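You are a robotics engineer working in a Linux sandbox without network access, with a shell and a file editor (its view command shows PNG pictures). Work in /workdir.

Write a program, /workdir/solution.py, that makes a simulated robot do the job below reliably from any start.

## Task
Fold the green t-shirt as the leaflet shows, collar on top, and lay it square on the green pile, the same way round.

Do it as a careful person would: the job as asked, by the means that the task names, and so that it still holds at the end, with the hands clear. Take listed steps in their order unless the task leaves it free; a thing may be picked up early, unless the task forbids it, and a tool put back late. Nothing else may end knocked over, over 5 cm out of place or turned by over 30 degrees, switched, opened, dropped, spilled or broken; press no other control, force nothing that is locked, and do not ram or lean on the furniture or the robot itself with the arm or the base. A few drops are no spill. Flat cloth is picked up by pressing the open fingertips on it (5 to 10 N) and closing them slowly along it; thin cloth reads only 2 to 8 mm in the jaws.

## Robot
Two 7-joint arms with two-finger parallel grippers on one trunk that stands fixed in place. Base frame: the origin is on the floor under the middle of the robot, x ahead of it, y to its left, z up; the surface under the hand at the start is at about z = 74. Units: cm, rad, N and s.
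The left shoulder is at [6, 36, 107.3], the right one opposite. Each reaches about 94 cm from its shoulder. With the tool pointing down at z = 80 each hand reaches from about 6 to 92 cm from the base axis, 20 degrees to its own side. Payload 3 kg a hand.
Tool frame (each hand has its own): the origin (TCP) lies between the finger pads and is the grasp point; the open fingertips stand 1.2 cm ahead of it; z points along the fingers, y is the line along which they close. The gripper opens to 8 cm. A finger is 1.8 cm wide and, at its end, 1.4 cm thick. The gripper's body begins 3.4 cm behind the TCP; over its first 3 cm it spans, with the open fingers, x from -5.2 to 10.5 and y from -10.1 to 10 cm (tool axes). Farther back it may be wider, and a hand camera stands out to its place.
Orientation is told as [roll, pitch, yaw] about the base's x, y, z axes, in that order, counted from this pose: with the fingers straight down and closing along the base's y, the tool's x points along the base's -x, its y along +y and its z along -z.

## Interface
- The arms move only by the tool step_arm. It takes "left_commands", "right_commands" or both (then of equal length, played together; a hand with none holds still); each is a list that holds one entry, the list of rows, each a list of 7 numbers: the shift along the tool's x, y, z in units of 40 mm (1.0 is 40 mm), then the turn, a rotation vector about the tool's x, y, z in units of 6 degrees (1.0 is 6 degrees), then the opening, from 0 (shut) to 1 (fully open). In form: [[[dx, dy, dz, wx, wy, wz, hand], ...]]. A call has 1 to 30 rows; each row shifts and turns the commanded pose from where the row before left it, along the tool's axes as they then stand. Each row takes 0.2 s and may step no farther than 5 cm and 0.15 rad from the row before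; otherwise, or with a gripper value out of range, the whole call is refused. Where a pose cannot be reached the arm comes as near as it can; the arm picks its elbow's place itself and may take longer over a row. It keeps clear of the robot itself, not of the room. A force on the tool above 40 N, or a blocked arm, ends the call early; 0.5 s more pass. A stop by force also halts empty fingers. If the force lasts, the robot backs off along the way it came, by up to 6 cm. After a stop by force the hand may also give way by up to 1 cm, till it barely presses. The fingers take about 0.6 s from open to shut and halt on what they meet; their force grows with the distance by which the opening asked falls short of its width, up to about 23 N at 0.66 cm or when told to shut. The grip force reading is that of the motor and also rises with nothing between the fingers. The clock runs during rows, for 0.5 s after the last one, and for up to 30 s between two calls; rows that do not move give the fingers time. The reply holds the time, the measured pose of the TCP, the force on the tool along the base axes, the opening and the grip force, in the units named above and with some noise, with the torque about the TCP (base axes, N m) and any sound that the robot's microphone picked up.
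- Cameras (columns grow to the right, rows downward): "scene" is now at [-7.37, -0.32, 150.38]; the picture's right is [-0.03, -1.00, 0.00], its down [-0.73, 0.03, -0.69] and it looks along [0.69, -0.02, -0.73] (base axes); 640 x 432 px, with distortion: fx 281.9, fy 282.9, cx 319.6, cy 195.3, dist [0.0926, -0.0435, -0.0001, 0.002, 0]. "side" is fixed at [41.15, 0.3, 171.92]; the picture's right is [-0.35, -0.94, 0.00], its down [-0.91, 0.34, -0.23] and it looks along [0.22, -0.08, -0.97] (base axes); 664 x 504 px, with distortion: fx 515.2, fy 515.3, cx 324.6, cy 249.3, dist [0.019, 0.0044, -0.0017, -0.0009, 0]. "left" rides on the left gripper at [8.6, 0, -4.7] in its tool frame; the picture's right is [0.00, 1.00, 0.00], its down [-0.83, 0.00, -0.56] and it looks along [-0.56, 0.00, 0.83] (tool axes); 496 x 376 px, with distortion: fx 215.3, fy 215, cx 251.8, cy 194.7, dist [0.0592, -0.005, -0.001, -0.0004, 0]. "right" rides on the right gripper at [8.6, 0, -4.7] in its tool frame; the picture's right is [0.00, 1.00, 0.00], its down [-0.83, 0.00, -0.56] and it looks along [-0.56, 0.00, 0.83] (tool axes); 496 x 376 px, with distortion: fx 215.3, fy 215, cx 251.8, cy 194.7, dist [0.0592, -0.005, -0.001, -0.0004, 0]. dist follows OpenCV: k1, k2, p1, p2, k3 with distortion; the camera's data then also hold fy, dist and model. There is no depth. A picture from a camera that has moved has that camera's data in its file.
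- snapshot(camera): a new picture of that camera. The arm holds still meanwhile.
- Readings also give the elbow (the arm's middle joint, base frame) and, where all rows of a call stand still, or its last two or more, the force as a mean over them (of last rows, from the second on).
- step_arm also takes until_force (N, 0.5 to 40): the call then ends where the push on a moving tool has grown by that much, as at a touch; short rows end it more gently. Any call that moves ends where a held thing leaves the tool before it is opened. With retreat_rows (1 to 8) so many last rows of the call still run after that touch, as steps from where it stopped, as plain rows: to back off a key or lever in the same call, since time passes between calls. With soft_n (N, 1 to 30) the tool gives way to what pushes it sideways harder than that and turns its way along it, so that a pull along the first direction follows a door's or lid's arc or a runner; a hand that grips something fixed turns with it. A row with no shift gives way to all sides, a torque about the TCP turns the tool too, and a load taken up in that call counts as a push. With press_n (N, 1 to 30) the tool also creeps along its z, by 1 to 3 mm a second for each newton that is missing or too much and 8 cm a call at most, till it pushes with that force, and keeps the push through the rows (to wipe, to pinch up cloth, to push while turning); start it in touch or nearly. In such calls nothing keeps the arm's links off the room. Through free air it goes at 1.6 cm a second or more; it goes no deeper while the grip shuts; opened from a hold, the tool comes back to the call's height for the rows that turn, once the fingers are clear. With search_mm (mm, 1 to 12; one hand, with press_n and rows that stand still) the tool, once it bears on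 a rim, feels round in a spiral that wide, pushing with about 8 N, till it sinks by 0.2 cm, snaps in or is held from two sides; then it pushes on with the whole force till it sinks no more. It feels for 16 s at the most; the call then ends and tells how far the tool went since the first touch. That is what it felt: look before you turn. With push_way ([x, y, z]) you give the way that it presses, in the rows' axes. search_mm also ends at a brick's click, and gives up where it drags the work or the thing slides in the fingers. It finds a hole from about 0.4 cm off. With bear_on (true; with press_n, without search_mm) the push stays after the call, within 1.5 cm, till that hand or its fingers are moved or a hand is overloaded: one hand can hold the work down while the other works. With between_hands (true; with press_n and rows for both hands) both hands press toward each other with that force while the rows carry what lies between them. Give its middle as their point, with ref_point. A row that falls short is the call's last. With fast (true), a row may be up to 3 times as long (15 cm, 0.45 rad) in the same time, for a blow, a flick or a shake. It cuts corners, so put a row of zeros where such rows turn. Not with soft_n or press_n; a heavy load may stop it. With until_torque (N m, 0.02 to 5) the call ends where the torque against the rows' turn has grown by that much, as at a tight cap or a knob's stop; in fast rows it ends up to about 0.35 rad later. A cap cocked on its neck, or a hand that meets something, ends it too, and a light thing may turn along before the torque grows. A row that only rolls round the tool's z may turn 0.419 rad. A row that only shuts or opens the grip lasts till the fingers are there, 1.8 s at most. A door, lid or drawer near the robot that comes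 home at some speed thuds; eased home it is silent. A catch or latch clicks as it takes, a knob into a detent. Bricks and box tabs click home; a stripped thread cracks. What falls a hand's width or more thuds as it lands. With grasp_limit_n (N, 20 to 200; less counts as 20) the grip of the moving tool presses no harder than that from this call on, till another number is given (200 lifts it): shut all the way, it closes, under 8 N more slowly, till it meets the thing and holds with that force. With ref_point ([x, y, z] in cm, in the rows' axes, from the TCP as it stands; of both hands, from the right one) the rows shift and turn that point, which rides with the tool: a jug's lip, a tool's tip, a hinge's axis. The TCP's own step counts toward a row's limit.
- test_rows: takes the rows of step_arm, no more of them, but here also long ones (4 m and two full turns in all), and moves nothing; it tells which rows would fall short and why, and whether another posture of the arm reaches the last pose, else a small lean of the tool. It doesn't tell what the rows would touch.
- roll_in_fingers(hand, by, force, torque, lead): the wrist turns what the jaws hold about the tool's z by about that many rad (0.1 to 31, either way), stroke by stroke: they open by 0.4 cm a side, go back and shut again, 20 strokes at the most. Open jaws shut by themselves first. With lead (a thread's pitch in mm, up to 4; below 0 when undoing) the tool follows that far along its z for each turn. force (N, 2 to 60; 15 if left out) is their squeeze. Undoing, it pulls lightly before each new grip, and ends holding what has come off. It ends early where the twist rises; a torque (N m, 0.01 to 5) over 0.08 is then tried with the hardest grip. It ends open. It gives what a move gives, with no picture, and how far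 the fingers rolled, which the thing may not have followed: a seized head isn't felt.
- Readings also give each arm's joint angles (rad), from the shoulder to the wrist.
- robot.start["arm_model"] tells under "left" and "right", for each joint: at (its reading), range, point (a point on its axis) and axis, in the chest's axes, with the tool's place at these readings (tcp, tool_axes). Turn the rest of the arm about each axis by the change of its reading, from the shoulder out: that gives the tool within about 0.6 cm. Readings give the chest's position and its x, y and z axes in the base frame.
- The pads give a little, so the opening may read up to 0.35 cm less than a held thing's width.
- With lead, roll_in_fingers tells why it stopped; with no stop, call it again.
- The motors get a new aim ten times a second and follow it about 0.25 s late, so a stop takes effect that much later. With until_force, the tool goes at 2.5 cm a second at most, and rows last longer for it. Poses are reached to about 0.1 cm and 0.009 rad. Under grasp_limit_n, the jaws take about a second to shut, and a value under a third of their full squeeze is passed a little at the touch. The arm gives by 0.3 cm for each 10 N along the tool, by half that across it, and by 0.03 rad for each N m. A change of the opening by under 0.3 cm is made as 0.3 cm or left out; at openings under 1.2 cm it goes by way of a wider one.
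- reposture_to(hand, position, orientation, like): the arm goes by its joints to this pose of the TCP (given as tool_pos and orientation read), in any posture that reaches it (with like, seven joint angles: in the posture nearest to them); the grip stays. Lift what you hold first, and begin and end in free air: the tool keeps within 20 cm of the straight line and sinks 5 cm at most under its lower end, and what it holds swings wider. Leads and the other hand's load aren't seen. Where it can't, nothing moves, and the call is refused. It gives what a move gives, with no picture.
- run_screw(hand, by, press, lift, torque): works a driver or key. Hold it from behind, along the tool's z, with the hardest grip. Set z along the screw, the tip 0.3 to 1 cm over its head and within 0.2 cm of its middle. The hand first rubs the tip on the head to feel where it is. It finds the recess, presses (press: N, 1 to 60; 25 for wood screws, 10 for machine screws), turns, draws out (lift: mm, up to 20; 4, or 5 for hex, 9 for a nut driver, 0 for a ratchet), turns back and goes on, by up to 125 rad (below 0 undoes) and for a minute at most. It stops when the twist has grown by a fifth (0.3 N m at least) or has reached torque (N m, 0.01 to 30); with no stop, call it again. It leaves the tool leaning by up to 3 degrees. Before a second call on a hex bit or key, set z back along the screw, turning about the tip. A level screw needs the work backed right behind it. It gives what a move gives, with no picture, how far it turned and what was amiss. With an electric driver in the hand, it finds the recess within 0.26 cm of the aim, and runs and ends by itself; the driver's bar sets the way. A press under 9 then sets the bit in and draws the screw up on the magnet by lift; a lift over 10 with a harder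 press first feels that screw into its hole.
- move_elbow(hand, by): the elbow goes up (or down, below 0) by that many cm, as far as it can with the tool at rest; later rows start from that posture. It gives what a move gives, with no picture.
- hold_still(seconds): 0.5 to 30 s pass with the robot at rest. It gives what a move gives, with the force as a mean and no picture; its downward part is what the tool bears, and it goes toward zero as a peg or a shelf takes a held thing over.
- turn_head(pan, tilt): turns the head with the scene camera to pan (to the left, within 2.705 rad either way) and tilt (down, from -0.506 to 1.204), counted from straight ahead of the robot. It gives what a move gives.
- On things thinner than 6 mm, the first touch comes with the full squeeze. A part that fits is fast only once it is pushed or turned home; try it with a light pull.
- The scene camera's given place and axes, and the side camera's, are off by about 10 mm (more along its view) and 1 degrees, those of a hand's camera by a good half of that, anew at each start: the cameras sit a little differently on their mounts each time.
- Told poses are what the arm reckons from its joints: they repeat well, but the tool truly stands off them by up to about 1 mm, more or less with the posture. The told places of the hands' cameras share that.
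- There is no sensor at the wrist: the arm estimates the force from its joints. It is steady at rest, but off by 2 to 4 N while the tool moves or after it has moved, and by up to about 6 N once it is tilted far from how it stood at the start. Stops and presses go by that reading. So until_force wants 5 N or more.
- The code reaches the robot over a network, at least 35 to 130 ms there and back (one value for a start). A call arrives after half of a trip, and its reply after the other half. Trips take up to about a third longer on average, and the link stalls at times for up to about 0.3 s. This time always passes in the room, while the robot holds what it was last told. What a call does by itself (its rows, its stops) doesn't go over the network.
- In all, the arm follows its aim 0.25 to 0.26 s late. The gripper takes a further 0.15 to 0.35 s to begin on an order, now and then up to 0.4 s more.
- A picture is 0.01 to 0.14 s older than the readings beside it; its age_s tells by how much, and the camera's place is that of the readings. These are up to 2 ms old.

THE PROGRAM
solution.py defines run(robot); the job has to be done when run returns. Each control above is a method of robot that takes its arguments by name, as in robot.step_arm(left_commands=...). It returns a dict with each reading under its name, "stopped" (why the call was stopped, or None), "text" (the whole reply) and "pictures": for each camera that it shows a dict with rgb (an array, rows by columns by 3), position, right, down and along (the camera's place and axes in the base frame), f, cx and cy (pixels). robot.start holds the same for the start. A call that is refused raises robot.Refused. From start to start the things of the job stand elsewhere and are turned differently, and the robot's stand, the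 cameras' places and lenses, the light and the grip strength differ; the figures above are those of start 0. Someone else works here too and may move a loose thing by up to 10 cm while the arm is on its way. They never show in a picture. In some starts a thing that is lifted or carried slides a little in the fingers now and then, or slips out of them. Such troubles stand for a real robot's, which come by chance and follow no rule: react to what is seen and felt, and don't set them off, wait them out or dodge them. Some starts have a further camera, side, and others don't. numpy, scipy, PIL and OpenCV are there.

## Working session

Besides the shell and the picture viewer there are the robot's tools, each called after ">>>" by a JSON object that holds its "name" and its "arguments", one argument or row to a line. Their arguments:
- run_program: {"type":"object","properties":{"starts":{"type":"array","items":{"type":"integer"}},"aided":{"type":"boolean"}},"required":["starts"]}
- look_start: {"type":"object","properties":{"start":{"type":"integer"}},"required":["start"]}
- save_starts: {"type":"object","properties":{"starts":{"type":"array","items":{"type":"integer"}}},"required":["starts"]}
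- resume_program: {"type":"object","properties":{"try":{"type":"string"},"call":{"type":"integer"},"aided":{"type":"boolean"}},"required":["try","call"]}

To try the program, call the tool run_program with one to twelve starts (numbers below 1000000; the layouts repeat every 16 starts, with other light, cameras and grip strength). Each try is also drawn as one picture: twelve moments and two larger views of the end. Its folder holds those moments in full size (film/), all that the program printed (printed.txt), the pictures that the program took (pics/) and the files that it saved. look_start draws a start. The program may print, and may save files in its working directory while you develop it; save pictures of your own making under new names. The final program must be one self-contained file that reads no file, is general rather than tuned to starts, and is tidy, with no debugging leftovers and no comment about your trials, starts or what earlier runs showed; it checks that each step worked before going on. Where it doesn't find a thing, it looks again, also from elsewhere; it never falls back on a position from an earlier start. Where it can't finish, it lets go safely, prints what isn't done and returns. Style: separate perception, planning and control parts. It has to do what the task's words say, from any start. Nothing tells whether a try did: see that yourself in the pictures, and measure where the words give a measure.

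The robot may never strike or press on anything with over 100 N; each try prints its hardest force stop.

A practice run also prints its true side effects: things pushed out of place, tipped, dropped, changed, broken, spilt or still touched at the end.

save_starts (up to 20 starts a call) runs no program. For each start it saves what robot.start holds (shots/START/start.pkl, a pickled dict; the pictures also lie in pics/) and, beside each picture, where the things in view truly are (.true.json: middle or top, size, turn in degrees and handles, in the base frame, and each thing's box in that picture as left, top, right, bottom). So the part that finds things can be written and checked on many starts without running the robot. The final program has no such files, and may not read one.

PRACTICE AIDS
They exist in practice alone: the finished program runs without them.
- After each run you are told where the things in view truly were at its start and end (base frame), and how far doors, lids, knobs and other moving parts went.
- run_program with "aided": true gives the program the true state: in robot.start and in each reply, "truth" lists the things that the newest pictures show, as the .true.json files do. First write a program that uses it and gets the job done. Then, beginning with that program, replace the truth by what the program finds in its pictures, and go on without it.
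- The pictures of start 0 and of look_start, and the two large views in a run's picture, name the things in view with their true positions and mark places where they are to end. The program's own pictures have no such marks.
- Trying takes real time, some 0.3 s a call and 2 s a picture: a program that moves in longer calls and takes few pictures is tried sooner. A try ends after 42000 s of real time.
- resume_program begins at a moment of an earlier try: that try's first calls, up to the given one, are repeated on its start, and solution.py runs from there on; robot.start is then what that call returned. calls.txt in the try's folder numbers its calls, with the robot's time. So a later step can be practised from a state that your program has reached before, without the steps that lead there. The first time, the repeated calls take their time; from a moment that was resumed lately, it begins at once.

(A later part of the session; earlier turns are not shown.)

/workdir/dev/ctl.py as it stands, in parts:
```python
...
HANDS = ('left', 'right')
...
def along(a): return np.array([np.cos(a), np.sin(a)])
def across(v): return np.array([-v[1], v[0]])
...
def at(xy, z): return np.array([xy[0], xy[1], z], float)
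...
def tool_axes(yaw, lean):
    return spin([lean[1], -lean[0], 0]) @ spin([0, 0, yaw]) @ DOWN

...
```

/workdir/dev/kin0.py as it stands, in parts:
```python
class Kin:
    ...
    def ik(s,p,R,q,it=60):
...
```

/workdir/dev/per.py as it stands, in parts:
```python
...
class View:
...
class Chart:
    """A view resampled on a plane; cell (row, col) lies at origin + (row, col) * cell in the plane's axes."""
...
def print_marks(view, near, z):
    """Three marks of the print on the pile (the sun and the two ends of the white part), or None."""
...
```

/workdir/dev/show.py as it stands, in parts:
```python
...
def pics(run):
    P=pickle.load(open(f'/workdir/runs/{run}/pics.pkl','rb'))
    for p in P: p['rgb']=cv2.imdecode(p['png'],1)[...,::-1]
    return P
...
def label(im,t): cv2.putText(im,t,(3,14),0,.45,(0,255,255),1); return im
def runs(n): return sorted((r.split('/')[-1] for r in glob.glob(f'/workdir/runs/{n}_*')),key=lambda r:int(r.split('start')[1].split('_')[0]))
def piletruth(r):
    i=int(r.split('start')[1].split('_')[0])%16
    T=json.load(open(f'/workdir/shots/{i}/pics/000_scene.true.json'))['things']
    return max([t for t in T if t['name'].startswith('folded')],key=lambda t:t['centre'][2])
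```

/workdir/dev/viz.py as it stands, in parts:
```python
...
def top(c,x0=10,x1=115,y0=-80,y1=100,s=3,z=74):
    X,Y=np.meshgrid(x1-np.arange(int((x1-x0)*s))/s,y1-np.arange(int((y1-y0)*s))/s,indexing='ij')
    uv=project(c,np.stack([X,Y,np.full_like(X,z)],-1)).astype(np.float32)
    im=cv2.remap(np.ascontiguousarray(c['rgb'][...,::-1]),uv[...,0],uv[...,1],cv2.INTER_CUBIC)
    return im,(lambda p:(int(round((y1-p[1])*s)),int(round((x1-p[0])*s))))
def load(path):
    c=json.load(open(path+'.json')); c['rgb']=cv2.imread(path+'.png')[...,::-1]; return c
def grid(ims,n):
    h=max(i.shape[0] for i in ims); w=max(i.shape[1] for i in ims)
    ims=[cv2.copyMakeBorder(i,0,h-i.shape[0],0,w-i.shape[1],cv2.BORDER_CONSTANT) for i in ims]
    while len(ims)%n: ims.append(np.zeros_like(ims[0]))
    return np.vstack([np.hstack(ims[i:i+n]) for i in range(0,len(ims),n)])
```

```bash
cd /workdir/dev; for f in e3.py e4.py e8.py e10.py; do echo "###### $f"; cat $f; done
```

```text
###### e3.py
LAY={(60,0):(0,29,85,-11),(44,14):(5,19,67,-15),(49,7):(6,22,71,-22),(46,5):(8,19,64,-23),(53,4):(9,29,75,-27),(59,-1):(12,26,72,-15),(46,-10):(13,19,62,-35),(59,-17):(15,27,85,-31)}
Z=74.0
PARK={'left':np.array([35,55,108.]),'right':np.array([35,-55,108.])}
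def park(A,*hands): A.move({h:[Pose(at(A.position(h),max(95,A.position(h)[2]))),Pose(PARK[h],bearing(h,PARK[h])*0.5)] for h in hands},speed=60)
def look(S,A,h,c,tag,hgt=42,yaw=None):
    S.tag=tag
    yaw=bearing(h,c) if yaw is None else yaw
    p=at(c-along(yaw)*3,Z+hgt-7)
    lean=-0.3*along(yaw)
    while wrist_span(h,p,lean)>69: p[:2]-=along(yaw); lean*=0.93
    while wrist_span(h,p,lean)<25: p[:2]+=along(yaw)
    A.move({h:[Pose(at(A.position(h),max(88,A.position(h)[2]))),Pose(p,yaw,1,lean)]},speed=60); S.snapshot(camera=h)
def corners(S):
    t=S.tee(); return np.array(t['own_corners']+[t['neck']])
def pinch(S,A,spots,opening=4.0,force=5):
    """spots: hand->(xy, closing dir, yaw or None)"""
    ways={}
    for h,(p,c,yaw) in spots.items():
        if yaw is None: yaw=A.yaws(h,p,heading(c)-np.pi/2)[0]
        lean=needed_lean(h,at(p,Z+TIP),across(c),0.32)
        ways[h]=[Pose(at(A.position(h),max(84,A.position(h)[2]))),Pose(at(p,84),yaw,opening/8,lean),Pose(at(p,Z+TIP+1.8),lean=lean)]
    A.move(ways,speed=45)
    for h,(p,c,yaw) in spots.items():
        A.move({h:Pose(at(p,Z+TIP-0.4),lean=A.aim[h][4:6])},speed=2.5,ease=False,until_force=force)
    A.grip(list(spots),0)
def let_go(A,hands,opening=3.0):
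    A.grip(hands,opening/8)
    A.move({h:Pose(A.aim[h][:3]+[0,0,9],lean=A.aim[h][4:6]) for h in hands},speed=24)
def rope(S,A,h,start,way,top,keep):
    A.move({h:[Pose(at(A.position(h),92)),Pose(at(start,top))]},speed=40)
    S.tag='hang'; S.snapshot(camera='scene')
    oc=corners(S)[:4]; k=np.argmin(oc[:,2]); L=top-oc[k,2]
    run_=min(L-5,keep)
    A.move({h:[Pose(at(start,Z+L)),Pose(at(start+way*(run_+4),Z+L-run_))]},speed=28)
    return k
def arc(p,q,h,z1,n=6):
    return [at(p+(q-p)*(1-np.cos(t))/2,Z+TIP+h*np.sin(t)+(z1-TIP)*t/np.pi) for t in np.linspace(0,np.pi,n+1)[1:]]
def run(robot):
    S=Spy(robot); A=Arms(S)
    c=np.array(S.tee()['centre'][:2]); lay,edge,leaf,pl=LAY[(int(c[0]),int(c[1]))]
    var={13:0,8:0,9:1,15:2,6:1,0:2,5:3,12:3}[lay]
    S.say('layout',lay,'var',var)
    pile=np.array([t['centre'] for t in S.truth if t['name'].startswith('folded')][0][:2])
    S.tag='survey'; park(A,*HANDS); S.snapshot(camera='scene')
    for k,(dx,y,z,yaw,lx,ly) in enumerate([(42,22,106,-0.3,-0.15,0),(50,22,100,-1.5,0,0.1),(38,30,100,0.5,0.0,-0.3),(60,24,104,-2.3,0,-0.1)]):
        S.tag=f'cal{k}'
        A.move({h:Pose([dx,s*y,z],s*yaw,1,np.array([lx,s*ly])) for h,s in zip(HANDS,(1,-1))},speed=60)
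        for h in HANDS: S.snapshot(camera=h)
    park(A,'right'); S.tag='heap'
    A.move({'left':[Pose(at(c,92),-0.6,1),Pose(at(c,78.5))]},speed=30); A.grip(['left'],0)
    x0=edge+22; y0=max(pl+16,-5); st=np.array([x0,y0])
    k=rope(S,A,'left',st,np.array([0,1.]),120,40); let_go(A,['left'],7)
    look(S,A,'left',st+[0,8],'rope1')
    S.tag='tip1'; oc=corners(S); p=oc[k,:2]+[0,1.5]
    pinch(S,A,{'left':(p,np.array([1.,0]),-np.pi/2)})
    rope(S,A,'left',st,np.array([0,1.]),130,30)
    look(S,A,'right',st,'rope2',30)
    oc=corners(S); S.tag='tip2'; k=int(np.argmin(oc[:4,1])); p=oc[k,:2]+[0,1.0]
    pinch(S,A,{'right':(p,np.array([1.,0]),np.pi/2)},3.0)
    yc=max(pl+27,0); xs=edge+24
    def stretch():
        S.tag='stretch'
        A.move({'left':[Pose(at(A.position('left'),100)),Pose([xs,yc+21,118],-np.pi/2)],'right':[Pose(at(A.position('right'),95)),Pose([xs,yc-21,118],np.pi/2)]},speed=35)
        A.move({'left':Pose([xs,yc+26,118]),'right':Pose([xs,yc-26,118])},speed=2.5,ease=False,until_force=5)
        S.snapshot(camera='scene')
        oc=corners(S); return [[i for i in range(4) if np.linalg.norm(oc[i]-A.position(h))<5.5] for h in HANDS]
    def lay_down(x1,drop):
        S.tag='lay'
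        ys={h:A.position(h)[1]-s*0.7 for h,s in zip(HANDS,(1,-1))}
        x0=min(x1+drop+2,leaf-8)
        A.move({h:[Pose([x0,ys[h],Z+drop+2]),Pose([x0-12,ys[h],Z+drop-9]),Pose([x1+8,ys[h],Z+5]),Pose([x1,ys[h],Z+TIP+.6])] for h in HANDS},speed=22)
    held=stretch(); S.say('held',held)
    if held[1]!=[2]:
        lay_down(edge+8,30); let_go(A,['right'])
        look(S,A,'right',np.array([edge+24,yc-5]),'diag')
        oc=corners(S); d=unit(oc[4,:2]-oc[2,:2]); S.tag='tip3'
        pinch(S,A,{'right':(oc[2,:2]+1.5*d,across(d),A.yaws('right',oc[2],heading(d),2*np.pi)[0])},3.0)
        held=stretch(); S.say('held',held)
    lay_down(edge+10,33); let_go(A,HANDS)
    park(A,'right'); cen=np.array([edge+23,yc]); look(S,A,'left',cen,'flat')
    if held!=[[3],[2]]: return
    oc=corners(S)[:,:2]; o=(oc[0]+oc[1])/2; u=unit(oc[4]-o); v=across(u)
    S.say('frame',[np.round([(q-o)@u,(q-o)@v],1).tolist() for q in oc])
    for hem,sl,h in ((1,2,'right'),(0,3,'left')):
        oc=corners(S)[:,:2]; s=np.sign((oc[sl]-o)@v); n=v*s
        def mirror(p): return p-n*(2*((p-o)@n-9.0))
        def fold(spots,tag):
            S.tag=tag; pinch(S,A,{g:(p,cl,None) for g,(p,cl) in spots.items()},3.5)
            A.move({g:[Pose(q) for q in arc(p,mirror(p),max(2.5,0.6*((p-o)@n-9)),2.2)] for g,(p,cl) in spots.items()},speed=15)
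            S.snapshot(camera='scene'); let_go(A,list(spots))
        ph=oc[hem]-n*1.0+u*1.5; d=unit(oc[4]-oc[sl]); ps=oc[sl]+d*1.5-u*1.0; pm=oc[hem]-n*1.0+u*17
        if var==0: fold({h:(ph,n),other(h):(ps,u)},'both')
        else:
            for nm in {1:('sleeve','hem'),2:('hem','sleeve'),3:('mid','sleeve')}[var]:
                oc=corners(S)[:,:2]
                if nm=='sleeve':
                    q=oc[sl]+d*1.5-u*1.0; S.tag=nm; pinch(S,A,{h:(q,u,None)},3.5)
                    A.move({h:[Pose(w) for w in arc(q,mirror(ps),8,2.4)]},speed=15); let_go(A,[h])
                else: fold({h:(oc[hem]-n*1.0+u*1.5 if nm=='hem' else pm,n)},nm)
                look(S,A,h,cen,'after '+nm)
        if var==0: park(A,other(h)); look(S,A,h,cen,'after both')
        park(A,h)
###### e4.py
def body(S,A):
    S.snapshot(camera='left'); oc=corners(S)[:,:2]
    S.tag='hempinch'
    pinch(S,A,{'left':(oc[0]+[-0.5,-1.6],-np.pi/2),'right':(oc[1]+[-0.5,1.6],np.pi/2)},3.0,pics=True)
    d=(A.position('left')[1]-A.position('right')[1])/2; yc=10
    S.tag='lift'
    A.move({h:[Pose(A.position(h)+[-4,0,6])] for h in HANDS},speed=20)
    for h in HANDS: S.snapshot(camera=h)
    A.move({h:[Pose([52,yc+s*d,102]),Pose([36,yc+s*d,122])] for h,s in zip(HANDS,(1,-1))},speed=30)
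    S.tag='hang'; S.snapshot(camera='scene')
    A.move({h:[Pose([33,yc+s*d,117]),Pose([45,yc+s*d,104]),Pose([66,yc+s*d,82]),Pose([75,yc+s*d,76.2])] for h,s in zip(HANDS,(1,-1))},speed=22)
    S.tag='laid'
    for h in HANDS: S.snapshot(camera=h)
    let_go(A,HANDS)
    look(S,A,'left',np.array([53,yc]),'flat')
###### e8.py
def body(S,A):
    s=shape(S,A,'left',(45,9.6),(57,8.6),(-1,0),'hem',(3,17),34)
    S.tag='turn'; yaw=heading(-s.axis); sp=0.24
    K=dict(zip(HANDS,(1,-1)))
    lean={h:k*sp*across(s.axis) for h,k in K.items()}
    pts={h:s.world(1.0,-k*7.0) for h,k in K.items()}
    A.move({h:[Pose(at(pts[h],86)+[0,k*3,0],yaw-k*np.pi/2,4.4/8,lean[h]),Pose(at(pts[h],78.8),lean=lean[h])] for h,k in K.items()},speed=45)
    A.move({h:Pose(at(pts[h],75.9),lean=lean[h]) for h in K},speed=4.5,ease=False); A.grip(HANDS,0)
    S.tag='lift'
    A.move({h:[Pose(A.aim[h][:3]+d,lean=lean[h]) for d in ([-3,0,7],[-14,0,22],[-14,0,31])] for h in HANDS},speed=23)
    def P(h,u,z,l): return Pose(at(PC+PA*u+across(PA)*7*K[h],78.2+z),np.radians(26)-K[h]*np.pi/2,None,PA*l-K[h]*sp*across(PA))
    if A.move({h:P(h,12.5,28,0.3) for h in HANDS},speed=23): return
    S.tag='over'; snap(S,'scene')
    if A.move({h:[P(h,12.5,22,0.3),P(h,8,18.5,0.35),P(h,-4.5,6,0.55),P(h,-10.2,2.9,0.6)] for h in HANDS},speed=15): return
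    S.tag='laid'; snap(S,'scene')
    for h in HANDS: snap(S,h)
    A.grip(HANDS,3/8)
    A.move({h:[P(h,-13.5,6,0.6),P(h,-15,14,0.4)] for h in HANDS},speed=20)
    look2(S,A,'left',PC,'placed',38); look2(S,A,'right',PC,'placed',38)
    A.move({'right':Pose([30,-50,84],0.9,1,0.35*along(0.9))},speed=45); S.tag='side'; snap(S,'right')
###### e10.py
def piles(S): return sorted([t for t in S.truth if t['name'].startswith('folded')],key=lambda t:-t['centre'][2])
def body(S,A):
    t=piles(S)[0]; c=np.array(t['centre'][:2]); a=np.radians(t['yaw']+90)
    S.tag='survey'; park(A,*HANDS); snap(S,'scene')
    M.clear(); calib(S,A,c)
    def show(tag):
        look2(S,A,'right',np.array(piles(S)[0]['centre'][:2]) if tag!='aside' else c+way*22,tag,36); S.say('PILE',tag,[(t['centre'],t['yaw']) for t in piles(S)])
        t=piles(S)[0]; return np.array(t['centre'][:2]),np.radians(t['yaw']+90)
    c,a=show('home'); home=c
    if c[1]<-22: return
    def push(c,a,side,move,lean,z):
        n=across(along(a))*side; yaw=a+np.pi/2; l=-n*lean
        p=c+n*(9.45+0.9+1.2*np.sin(lean))
        A.move({'right':[Pose(at(p+n*2.5,88),yaw,1,l),Pose(at(p+n*2.5,z+2),lean=l)]},speed=45)
        A.move({'right':[Pose(at(p+n*2.5,z),lean=l),Pose(at(p,z),lean=l),Pose(at(p+move,z),lean=l)]},speed=10)
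        A.move({'right':[Pose(at(p+move+n*2,z+0.5),lean=l),Pose(at(p+move+n*3,90),lean=l)]},speed=24)
    way=along(a+np.clip(-a,-0.3,0.3)-np.pi/2); S.say('want',c+way*22)
    push(c,a,1,way*22,0,76.0); c,a=show('aside')
    push(c,a,-1,home-c,0.45,76.3); c=home; way=way*0; show('aside')
```

```bash
cd /workdir/dev; cat viz.py show.py fake.py kin0.py; ls ../runs/004_start0 ../runs/011_start1; cat ../shots/0/pics/000_scene.true.json | head -80
```

```text
import numpy as np, cv2, pickle, json
def project(c,P):
    P=np.asarray(P,float)-np.asarray(c['position'])
    z=P@np.asarray(c['along']); z=np.where(z>1e-3,z,1e-3); x=P@np.asarray(c['right'])/z; y=P@np.asarray(c['down'])/z
    k1,k2,p1,p2,k3=c['dist']; r2=x*x+y*y; bad=r2>3.0; r2=np.minimum(r2,3.0)
    d=1+k1*r2+k2*r2*r2+k3*r2**3
    u=c['f']*(x*d+2*p1*x*y+p2*(r2+2*x*x))+c['cx']; v=c['fy']*(y*d+p1*(r2+2*y*y)+2*p2*x*y)+c['cy']
    u=np.where(bad,-1e3,u)
    return np.stack([u,v],-1)
def top(c,x0=10,x1=115,y0=-80,y1=100,s=3,z=74):
    X,Y=np.meshgrid(x1-np.arange(int((x1-x0)*s))/s,y1-np.arange(int((y1-y0)*s))/s,indexing='ij')
    uv=project(c,np.stack([X,Y,np.full_like(X,z)],-1)).astype(np.float32)
    im=cv2.remap(np.ascontiguousarray(c['rgb'][...,::-1]),uv[...,0],uv[...,1],cv2.INTER_CUBIC)
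    return im,(lambda p:(int(round((y1-p[1])*s)),int(round((x1-p[0])*s))))
def load(path):
    c=json.load(open(path+'.json')); c['rgb']=cv2.imread(path+'.png')[...,::-1]; return c
def grid(ims,n):
    h=max(i.shape[0] for i in ims); w=max(i.shape[1] for i in ims)
    ims=[cv2.copyMakeBorder(i,0,h-i.shape[0],0,w-i.shape[1],cv2.BORDER_CONSTANT) for i in ims]
    while len(ims)%n: ims.append(np.zeros_like(ims[0]))
    return np.vstack([np.hstack(ims[i:i+n]) for i in range(0,len(ims),n)])
import sys,glob
from viz import *
def pics(run):
    P=pickle.load(open(f'/workdir/runs/{run}/pics.pkl','rb'))
    for p in P: p['rgb']=cv2.imdecode(p['png'],1)[...,::-1]
    return P
def topc(p,c=None,half=(30,34),s=6,mark=True):
    t=p.get('tee'); c=t['centre'] if c is None else c
    im,px=top(p,c[0]-half[0],c[0]+half[0],c[1]-half[1],c[1]+half[1],s)
    if mark and t:
        for q in t['own_corners']+[t['neck']]: cv2.circle(im,px(q),2,(0,0,255),-1)
    return im
def label(im,t): cv2.putText(im,t,(3,14),0,.45,(0,255,255),1); return im
def runs(n): return sorted((r.split('/')[-1] for r in glob.glob(f'/workdir/runs/{n}_*')),key=lambda r:int(r.split('start')[1].split('_')[0]))
def piletruth(r):
    i=int(r.split('start')[1].split('_')[0])%16
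    T=json.load(open(f'/workdir/shots/{i}/pics/000_scene.true.json'))['things']
    return max([t for t in T if t['name'].startswith('folded')],key=lambda t:t['centre'][2])
"""kinematics-only stand-in for smoke tests"""
import numpy as np, pickle, sys, importlib.util, json, os
from scipy.spatial.transform import Rotation as Rot
D=np.diag([-1.,1,-1])
class Fake:
    class Refused(Exception): pass
    def __init__(s,i):
        s.start=pickle.load(open(f'/workdir/shots/{i}/start.pkl','rb')); s.start['truth']=json.load(open(f'/workdir/shots/{i}/pics/000_scene.true.json'))['things']
        s.r=dict(s.start); s.clock=0
    def step_arm(s,fast=False,**kw):
        r=dict(s.r)
        for h in('left','right'):
            if h+'_commands' not in kw: continue
            rows=kw[h+'_commands'][0]; assert 1<=len(rows)<=30
            p=np.array(r[h+'_tool_pos'],float); R=Rot.from_euler('xyz',r[h+'_orientation']).as_matrix()@D
            for w in rows:
                w=np.array(w); m=3 if fast else 1
                assert np.linalg.norm(w[:3])*4<=5*m+1e-6 and np.linalg.norm(w[3:6])*np.radians(6)<=.15*m+1e-6,(w,fast)
                p=p+R@w[:3]*4; R=R@Rot.from_rotvec(w[3:6]*np.radians(6)).as_matrix()
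            r[h+'_tool_pos']=p.tolist(); r[h+'_orientation']=Rot.from_matrix(R@D).as_euler('xyz').tolist(); r[h+'_gripper_width']=max(.4,8*w[6])
        s.clock+=.2*len(rows)+.5; r['clock']=round(s.clock,1); s.r=r; return r
    def test_rows(s,**kw): return {"text":"","stopped":None}
    def snapshot(s,camera): return {'pictures':{camera:s.start['pictures'][camera]},'stopped':None}
if __name__=='__main__':
    sp=importlib.util.spec_from_file_location('sol','/workdir/solution.py'); m=importlib.util.module_from_spec(sp); sp.loader.exec_module(m)
    os.makedirs('/tmp/f',exist_ok=True); os.chdir('/tmp/f')
    for i in sys.argv[1:]: m.run(Fake(int(i)))
class Kin:
    def __init__(s, m, chest):
        s.at=np.array(m['at']); s.rng=np.array(m['range']); s.pt=np.array(m['point'])+chest; s.ax=np.array(m['axis'],float)
        s.ax/=np.linalg.norm(s.ax,axis=1)[:,None]
        s.tcp=np.array(m['tcp'])+chest; s.R0=np.array(m['tool_axes']).T
        u,_,v=np.linalg.svd(s.R0); s.R0=u@v
        s.K=np.array([[[0,-a[2],a[1]],[a[2],0,-a[0]],[-a[1],a[0],0]] for a in s.ax]); s.K2=s.K@s.K
    def fk(s,q):
        d=q-s.at; Rs=np.eye(3)+np.sin(d)[:,None,None]*s.K+(1-np.cos(d))[:,None,None]*s.K2
        R=np.eye(3); t=np.zeros(3); P=np.zeros((7,3)); A=np.zeros((7,3))
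        for i in range(7):
            P[i]=R@s.pt[i]+t; A[i]=R@s.ax[i]
            R=R@Rs[i]; t=P[i]-R@s.pt[i]
        return R@s.tcp+t,R@s.R0,P,A
    def ik(s,p,R,q,it=60):
        q=np.array(q,float); mid=s.rng.mean(1); half=np.ptp(s.rng,axis=1)/2
        for k in range(it):
            pc,Rc,P,A=s.fk(q)
            e=np.r_[(p-pc)/30,cv2.Rodrigues(R@Rc.T)[0].ravel()]
            if np.abs(e).max()<1e-3 and k>3: break
            J=np.vstack([np.cross(A,pc-P).T/30,A.T]); Ji=J.T@np.linalg.inv(J@J.T+1e-3*np.eye(6))
            u=(q-mid)/half; dq=Ji@e+(np.eye(7)-Ji@J)@(-0.3*u**5)
            dq*=min(1,0.3/np.abs(dq).max()); q=np.clip(q+dq,s.rng[:,0],s.rng[:,1])
        return q,np.linalg.norm(e[:3])*30,np.linalg.norm(e[3:])
def aim(head,tilt,spin=0):
    """tool leaning by tilt toward azimuth head; spin about own z"""
    return Rot.from_euler('z',head).as_matrix()@Rot.from_euler('y',-tilt).as_matrix()@DOWN@Rot.from_euler('z',spin).as_matrix()
../runs/004_start0:
calls.txt
film
film.png
log.txt
pics
pics.pkl
printed.txt
solution.py

../runs/011_start1:
calls.txt
film
film.png
log.txt
pics
pics.pkl
printed.txt
solution.py
{"time_s": 0.0, "things": [{"name": "green t-shirt", "centre": [60.9, -0.6, 76.8], "corners": [[67.2, 10.3, 74.7], [51.1, 1.2, 77.8], [51.9, -8.6, 75.3], [71.7, -3.7, 75.1]], "top_z": 81.3, "own_corners": [[58.2, -6.6, 74.2], [67.3, -5.0, 74.2], [70.4, -2.3, 74.1], [52.1, -3.9, 74.1]], "lies_open": 0.2, "neck": [64.2, 9.0, 74.2], "box": [286, 174, 345, 223]}, {"name": "folded green t-shirt", "centre": [48.6, -24.8, 77.1], "size": [18.9, 22.9, 2.1], "yaw": -64.0, "tilt": 0, "foot_top_z": [76.1, 78.2], "box": [354, 194, 436, 257]}, {"name": "folded green t-shirt", "centre": [49.8, -25.3, 75.0], "size": [18.9, 22.9, 2.1], "yaw": -67.0, "tilt": 0, "foot_top_z":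 [73.8, 76.2], "box": [355, 215, 433, 258]}]}
```

View /workdir/start0/pics/000_scene.png

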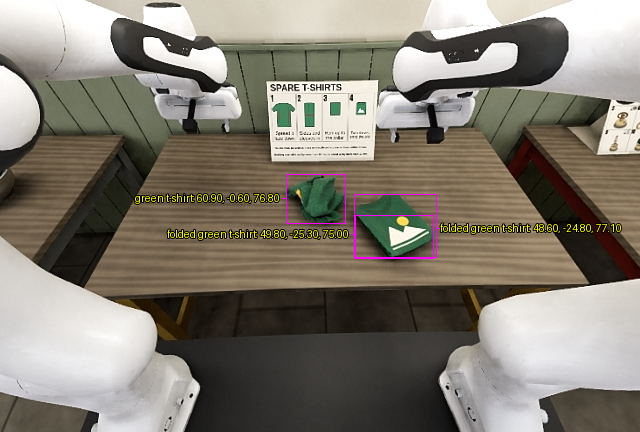

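```bash
cd /workdir/dev; cat > t.py <<'E'
from show import *
ims=[]
for i in range(16):
    c=load(f'/workdir/shots/{i}/pics/000_scene')
    im,px=top(c,5,115,-80,95,2.6)
    T=json.load(open(f'/workdir/shots/{i}/pics/000_scene.true.json'))['things']
    for y in range(-60,100,20): cv2.line(im,px((5,y)),px((12,y)),(0,255,255) if y else (0,0,255),1)
    for x in range(20,120,20): cv2.line(im,px((x,95)),px((x,88)),(0,255,255),1)
    ims.append(label(im,f"{i} heap {T[0]['centre'][:2]}"))
    print(i,[(t['name'][:6],t['centre']) for t in T])
cv2.imwrite('/tmp/a.png',grid(ims,4))
E
python3 t.py
```

```text
0 [('green ', [60.9, -0.6, 76.8]), ('folded', [48.6, -24.8, 77.1]), ('folded', [49.8, -25.3, 75.0])]
1 [('green ', [70.0, 15.3, 76.8]), ('folded', [66.6, -20.5, 77.1]), ('folded', [67.6, -21.7, 75.0])]
2 [('green ', [52.1, 21.4, 76.8]), ('folded', [42.7, -4.1, 77.1]), ('folded', [44.1, -4.4, 75.0])]
3 [('green ', [68.4, 25.9, 76.8]), ('folded', [59.6, -4.9, 77.1]), ('folded', [60.2, -5.9, 75.0]), ('t-shir', [91.8, 11.0, 87.3])]
4 [('green ', [59.9, 23.0, 76.8]), ('folded', [47.4, -2.2, 77.1]), ('folded', [48.0, -3.2, 75.0])]
5 [('green ', [44.9, 14.8, 76.8]), ('folded', [35.5, -25.5, 77.1]), ('folded', [36.9, -25.8, 75.0])]
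6 [('green ', [49.8, 7.7, 76.8]), ('t-shir', [81.3, 3.4, 87.3]), ('folded', [51.1, -32.0, 77.1]), ('folded', [52.1, -33.0, 75.0])]
7 [('green ', [58.2, 27.1, 76.8]), ('folded', [50.5, -7.4, 77.1]), ('folded', [51.9, -7.3, 75.0])]
8 [('green ', [46.2, 5.5, 76.8]), ('t-shir', [73.3, 6.6, 87.3]), ('folded', [43.1, -35.2, 77.1]), ('folded', [43.7, -36.3, 75.0])]
9 [('green ', [53.7, 4.2, 76.8]), ('folded', [48.3, -39.0, 77.1]), ('folded', [48.9, -39.9, 75.0]), ('t-shir', [86.3, -2.8, 87.3])]
10 [('green ', [68.8, 15.4, 76.8]), ('folded', [53.8, -17.2, 77.1]), ('folded', [55.1, -17.0, 75.0])]
11 [('green ', [42.3, 25.7, 76.8]), ('folded', [36.9, -5.8, 77.1]), ('folded', [37.6, -6.9, 75.0]), ('t-shir', [74.8, 20.5, 87.3])]
12 [('green ', [59.8, -1.0, 76.8]), ('folded', [52.3, -27.9, 77.1]), ('folded', [53.7, -27.8, 75.0]), ('t-shir', [86.7, 3.7, 87.3])]
13 [('green ', [46.5, -10.2, 76.8]), ('t-shir', [71.8, -23.1, 87.3]), ('folded', [42.4, -44.5, 77.1]), ('folded', [43.5, -45.3, 75.0])]
14 [('green ', [65.9, 28.3, 76.8]), ('folded', [59.5, -1.1, 77.1]), ('folded', [60.7, -1.5, 75.0])]
15 [('green ', [59.3, -17.2, 76.8]), ('folded', [53.7, -43.9, 77.1]), ('folded', [54.3, -44.9, 75.0])]
```

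View /tmp/a.png

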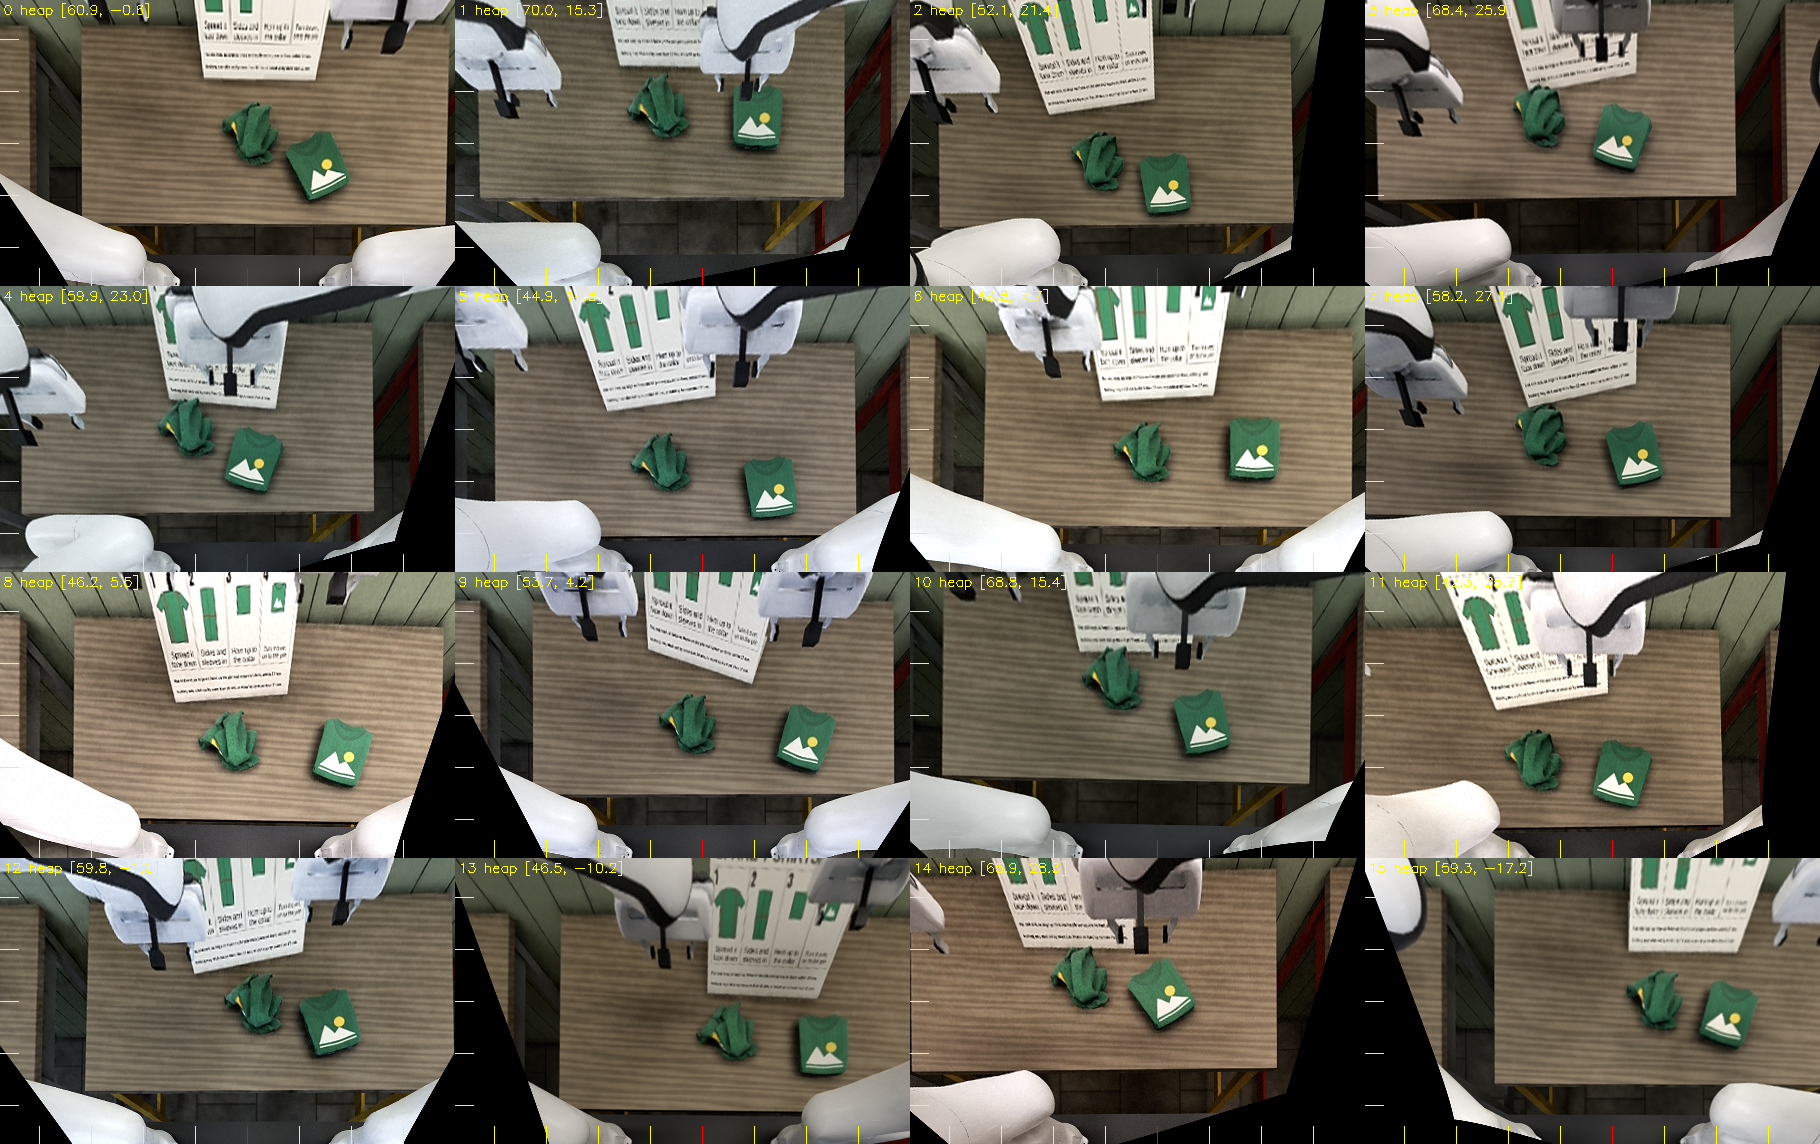

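```bash
cd /workdir/dev; cat > t.py <<'E'
exec(open('ctl.py').read()); exec(open('kin0.py').read())
st=pickle.load(open('/workdir/shots/0/start.pkl','rb'))
K={h:Kin(st['arm_model'][h],np.array(st['chest position'])) for h in HANDS}
print(K['right'].rng.tolist()); print(K['right'].pt.round(1).tolist())
L={1:(66.6,-20.5,-3),2:(42.7,-4.1,6),3:(59.6,-4.9,-17),4:(47.4,-2.2,-18),7:(50.5,-7.4,14),10:(53.8,-17.2,15),11:(36.9,-5.8,-16),14:(59.5,-1.1,33)}
def best(h,p,R,q0=None):
    out=[]
    seeds=[q0] if q0 is not None else [[a,b,c,2,d,1,e] for a in (0,) for b in (-.5,.5) for c in (-.8,0,.8) for d in (-1,0,1) for e in (-2,2)]
    for q in seeds:
        q,e,r=K[h].ik(p,R,q,80)
        m=np.min(np.minimum(q-K[h].rng[:,0],K[h].rng[:,1]-q))
        out.append((e<.2 and r<.01,round(m,2),q))
    return max(out,key=lambda o:o[:2])
for i,(x,y,d) in L.items():
    a=np.radians(d); n=across(along(a))
    for lean in (0.65,):
        s=''
        for back in (26,13,0):
            p=at(np.array([x,y])-n*(back+10.5),75.8)
            ok,m,q=best('right',p,tool_axes(a-np.pi/2,n*lean))
            s+=f' | {ok} {m} {q.round(1).tolist()}'
        print(i,s)
E
python3 t.py
```

```text
[[-2.86234, 2.86234], [-1.72788, 1.72788], [-2.86234, 2.86234], [0.10472, 3.03687], [-2.86234, 2.86234], [-0.57596, 3.12414], [-3.64774, 2.07694]]
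[[6.0, -36.0, 107.3], [6.0, -36.0, 107.3], [-4.1, -37.1, 137.2], [3.5, -35.1, 139.9], [40.6, -26.4, 130.5], [40.6, -26.4, 130.5], [49.2, -24.4, 119.8]]
1  | True 0.86 [-0.5, 0.9, -0.0, 1.6, 0.7, 1.1, 0.7] | True 0.96 [-0.2, 0.8, -0.0, 1.8, 0.9, 0.9, 0.7] | True 0.99 [-0.2, 0.7, 0.1, 1.9, 0.9, 0.7, 0.8]
2  | True 0.67 [0.7, 0.7, -0.9, 2.4, 1.3, 1.3, 0.2] | True 0.55 [0.7, 0.5, -0.7, 2.5, 1.5, 1.0, 0.3] | True 0.57 [0.2, 0.5, 0.3, 2.5, 1.5, 0.5, 0.4]
3  | True 0.61 [0.5, 0.6, -0.7, 2.4, 1.6, 1.0, 0.4] | True 0.67 [0.7, 0.6, -0.6, 2.4, 1.7, 0.9, 0.5] | True 0.86 [0.2, 0.6, 0.2, 2.2, 1.6, 0.4, 0.6]
4  | True 0.26 [-0.7, 0.3, 0.5, 2.8, 1.5, 0.5, 0.1] | True 0.41 [-0.6, 0.5, 0.8, 2.6, 1.9, 0.3, 0.0] | True 0.66 [-0.2, 0.6, 0.7, 2.4, 2.2, 0.2, 0.0]
7  | True 1.03 [-0.3, 0.7, -0.0, 1.9, 0.7, 1.0, 0.5] | True 0.94 [0.7, 0.8, -0.7, 2.1, 1.3, 1.2, 0.4] | True 0.85 [0.8, 0.7, -0.6, 2.2, 1.4, 1.0, 0.5]
10  | True 0.87 [-0.5, 0.9, 0.1, 1.6, 0.5, 1.1, 0.6] | True 1.04 [-0.2, 0.7, 0.0, 1.9, 0.7, 1.0, 0.6] | True 0.95 [0.7, 0.8, -0.7, 2.1, 1.3, 1.2, 0.4]
11  | True 0.21 [-1.4, 0.8, 0.4, 2.6, -2.7, -0.4, -2.8] | True 0.25 [1.6, -1.0, -2.5, 2.8, -2.2, 0.1, -3.3] | True 0.35 [-0.2, 0.4, 0.6, 2.7, 2.4, 0.4, -0.1]
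14  | False 0.36 [-0.2, 1.4, 0.3, 0.7, 0.2, 1.5, 0.9] | True 0.68 [0.1, 1.1, 0.0, 1.3, 0.6, 1.2, 0.8] | True 0.83 [0.3, 0.9, 0.0, 1.6, 0.7, 1.0, 0.8]
```

```bash
cd /workdir/dev; cat > t.py <<'E'
from show import *
ims=[];seen=set()
for r in runs('004')+runs('011'):
    i=int(r.split('start')[1])
    p=[p for p in pics(r) if p['tag']=='survey'][0]
    if i%16 in seen: continue
    seen.add(i%16)
    ims.append((i%16,label(cv2.resize(p['rgb'][...,::-1],None,fx=.72,fy=.72,interpolation=cv2.INTER_AREA),r)))
    print(r,[(t['name'],t['centre'],t.get('size'),t.get('yaw')) for t in p['truth'] if 'green' not in t['name']])
cv2.imwrite('/tmp/a.png',grid([m for _,m in sorted(ims,key=lambda a:a[0])],4))
E
python3 t.py
```

```text
004_start0 []
004_start5 []
004_start6 []
004_start8 []
004_start9 []
004_start12 []
004_start13 []
004_start15 []
011_start1 []
011_start2 []
011_start3 []
011_start4 []
011_start7 []
011_start10 []
011_start11 []
011_start14 []
```

View /tmp/a.png

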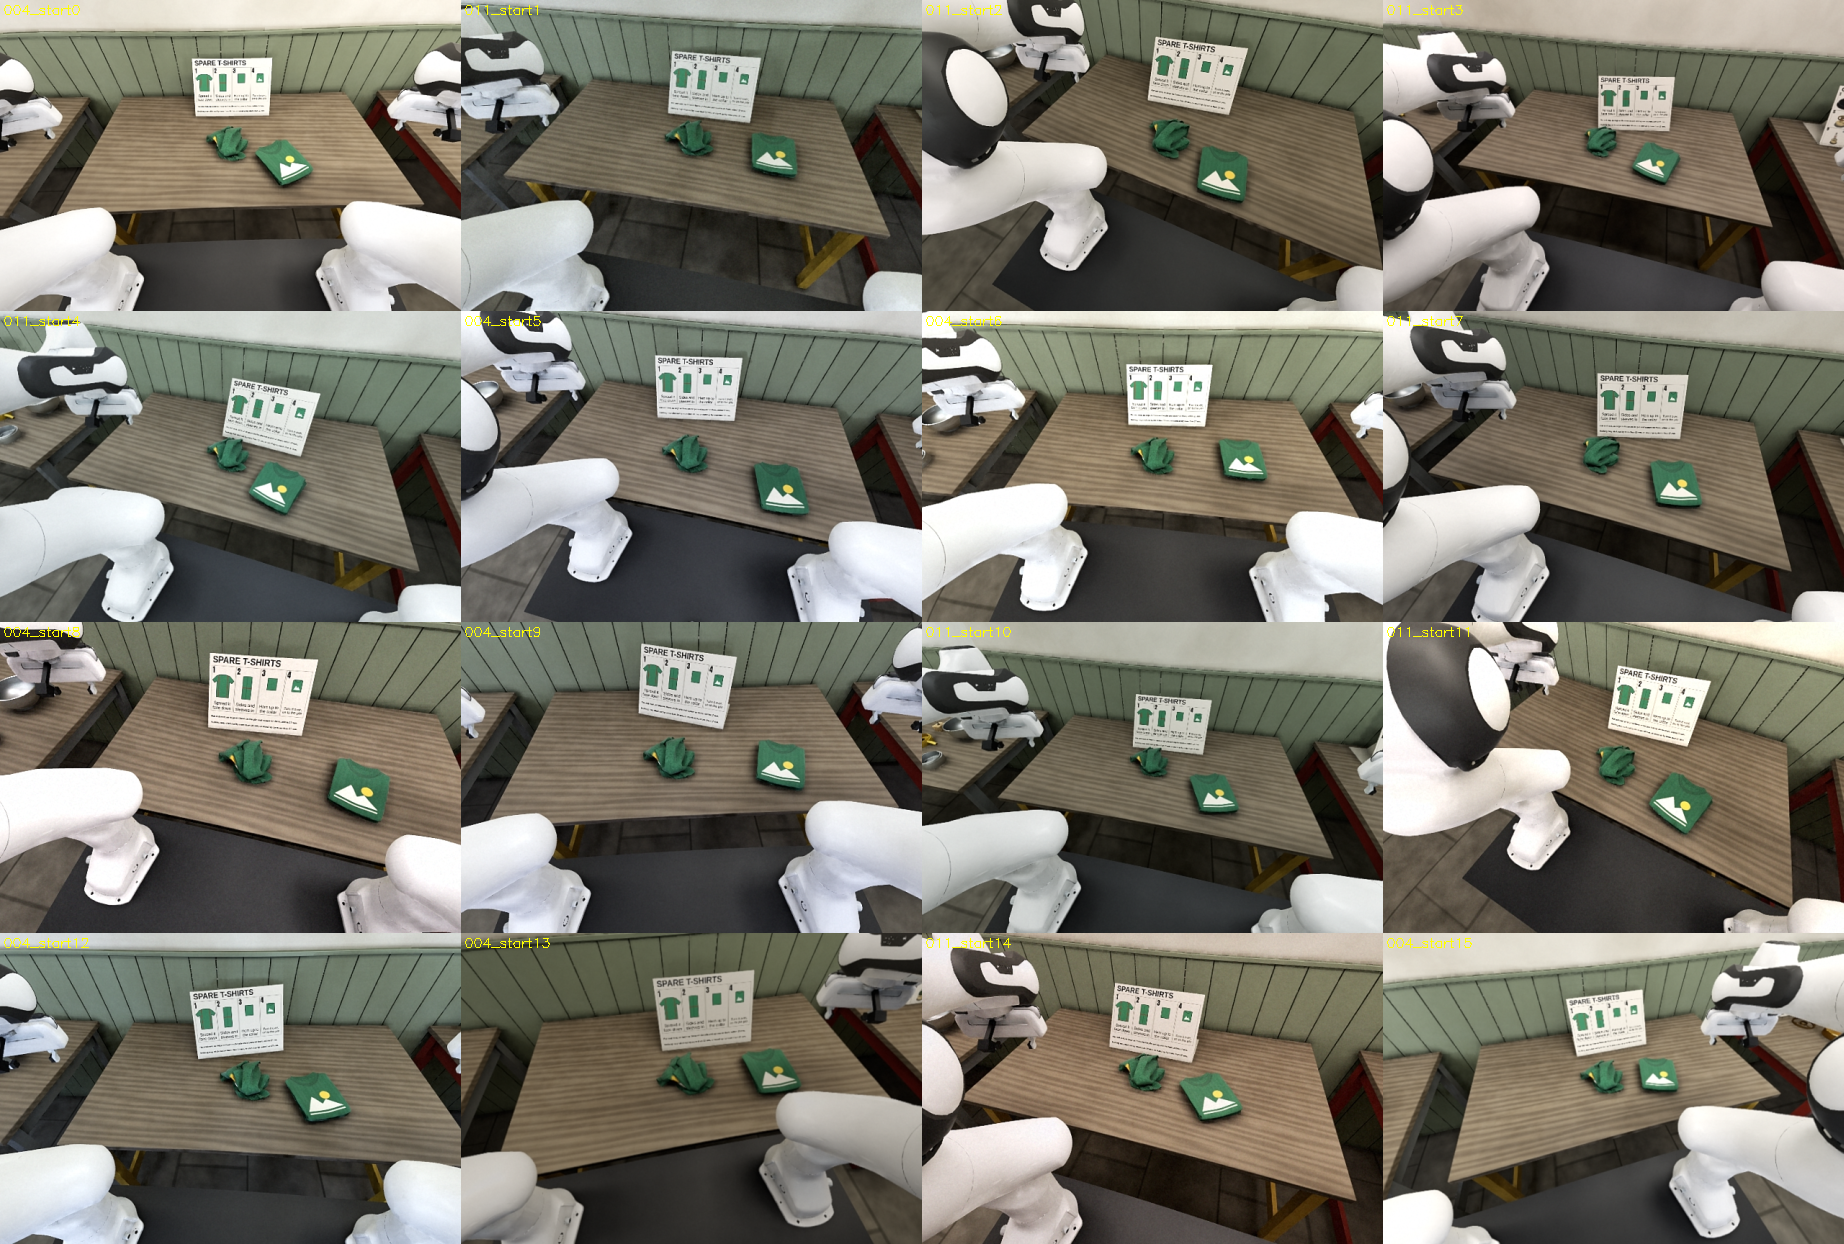

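```bash
cd /workdir/dev; cat > t.py <<'E'
exec(open('ctl.py').read()+open('per.py').read()+open('per2.py').read())
from show import pics,runs,label,grid,piletruth
ims=[]
for r in ['011_start1','011_start4','011_start11','011_start29','011_start31','011_start14']:
    P=[p for p in pics(r) if p['tag']=='cal']; t=piletruth(r); near=np.array(t['centre'][:2])
    for p in P:
        v=View(p,p['cam']); m=print_marks(v,near,78.2)
        ch=Chart(v,near-17,near+17,78.2,0.2)
        ims.append(label(np.ascontiguousarray(ch.rgb[::-1,::-1,::-1].astype(np.uint8)),f"{r[9:]} {p['cam'][0]} {None if m is None else round(m[1])} {p.get('age_s')}"))
cv2.imwrite('/tmp/a.png',grid(ims,8))
E
python3 t.py
```

```text
(no output)
```

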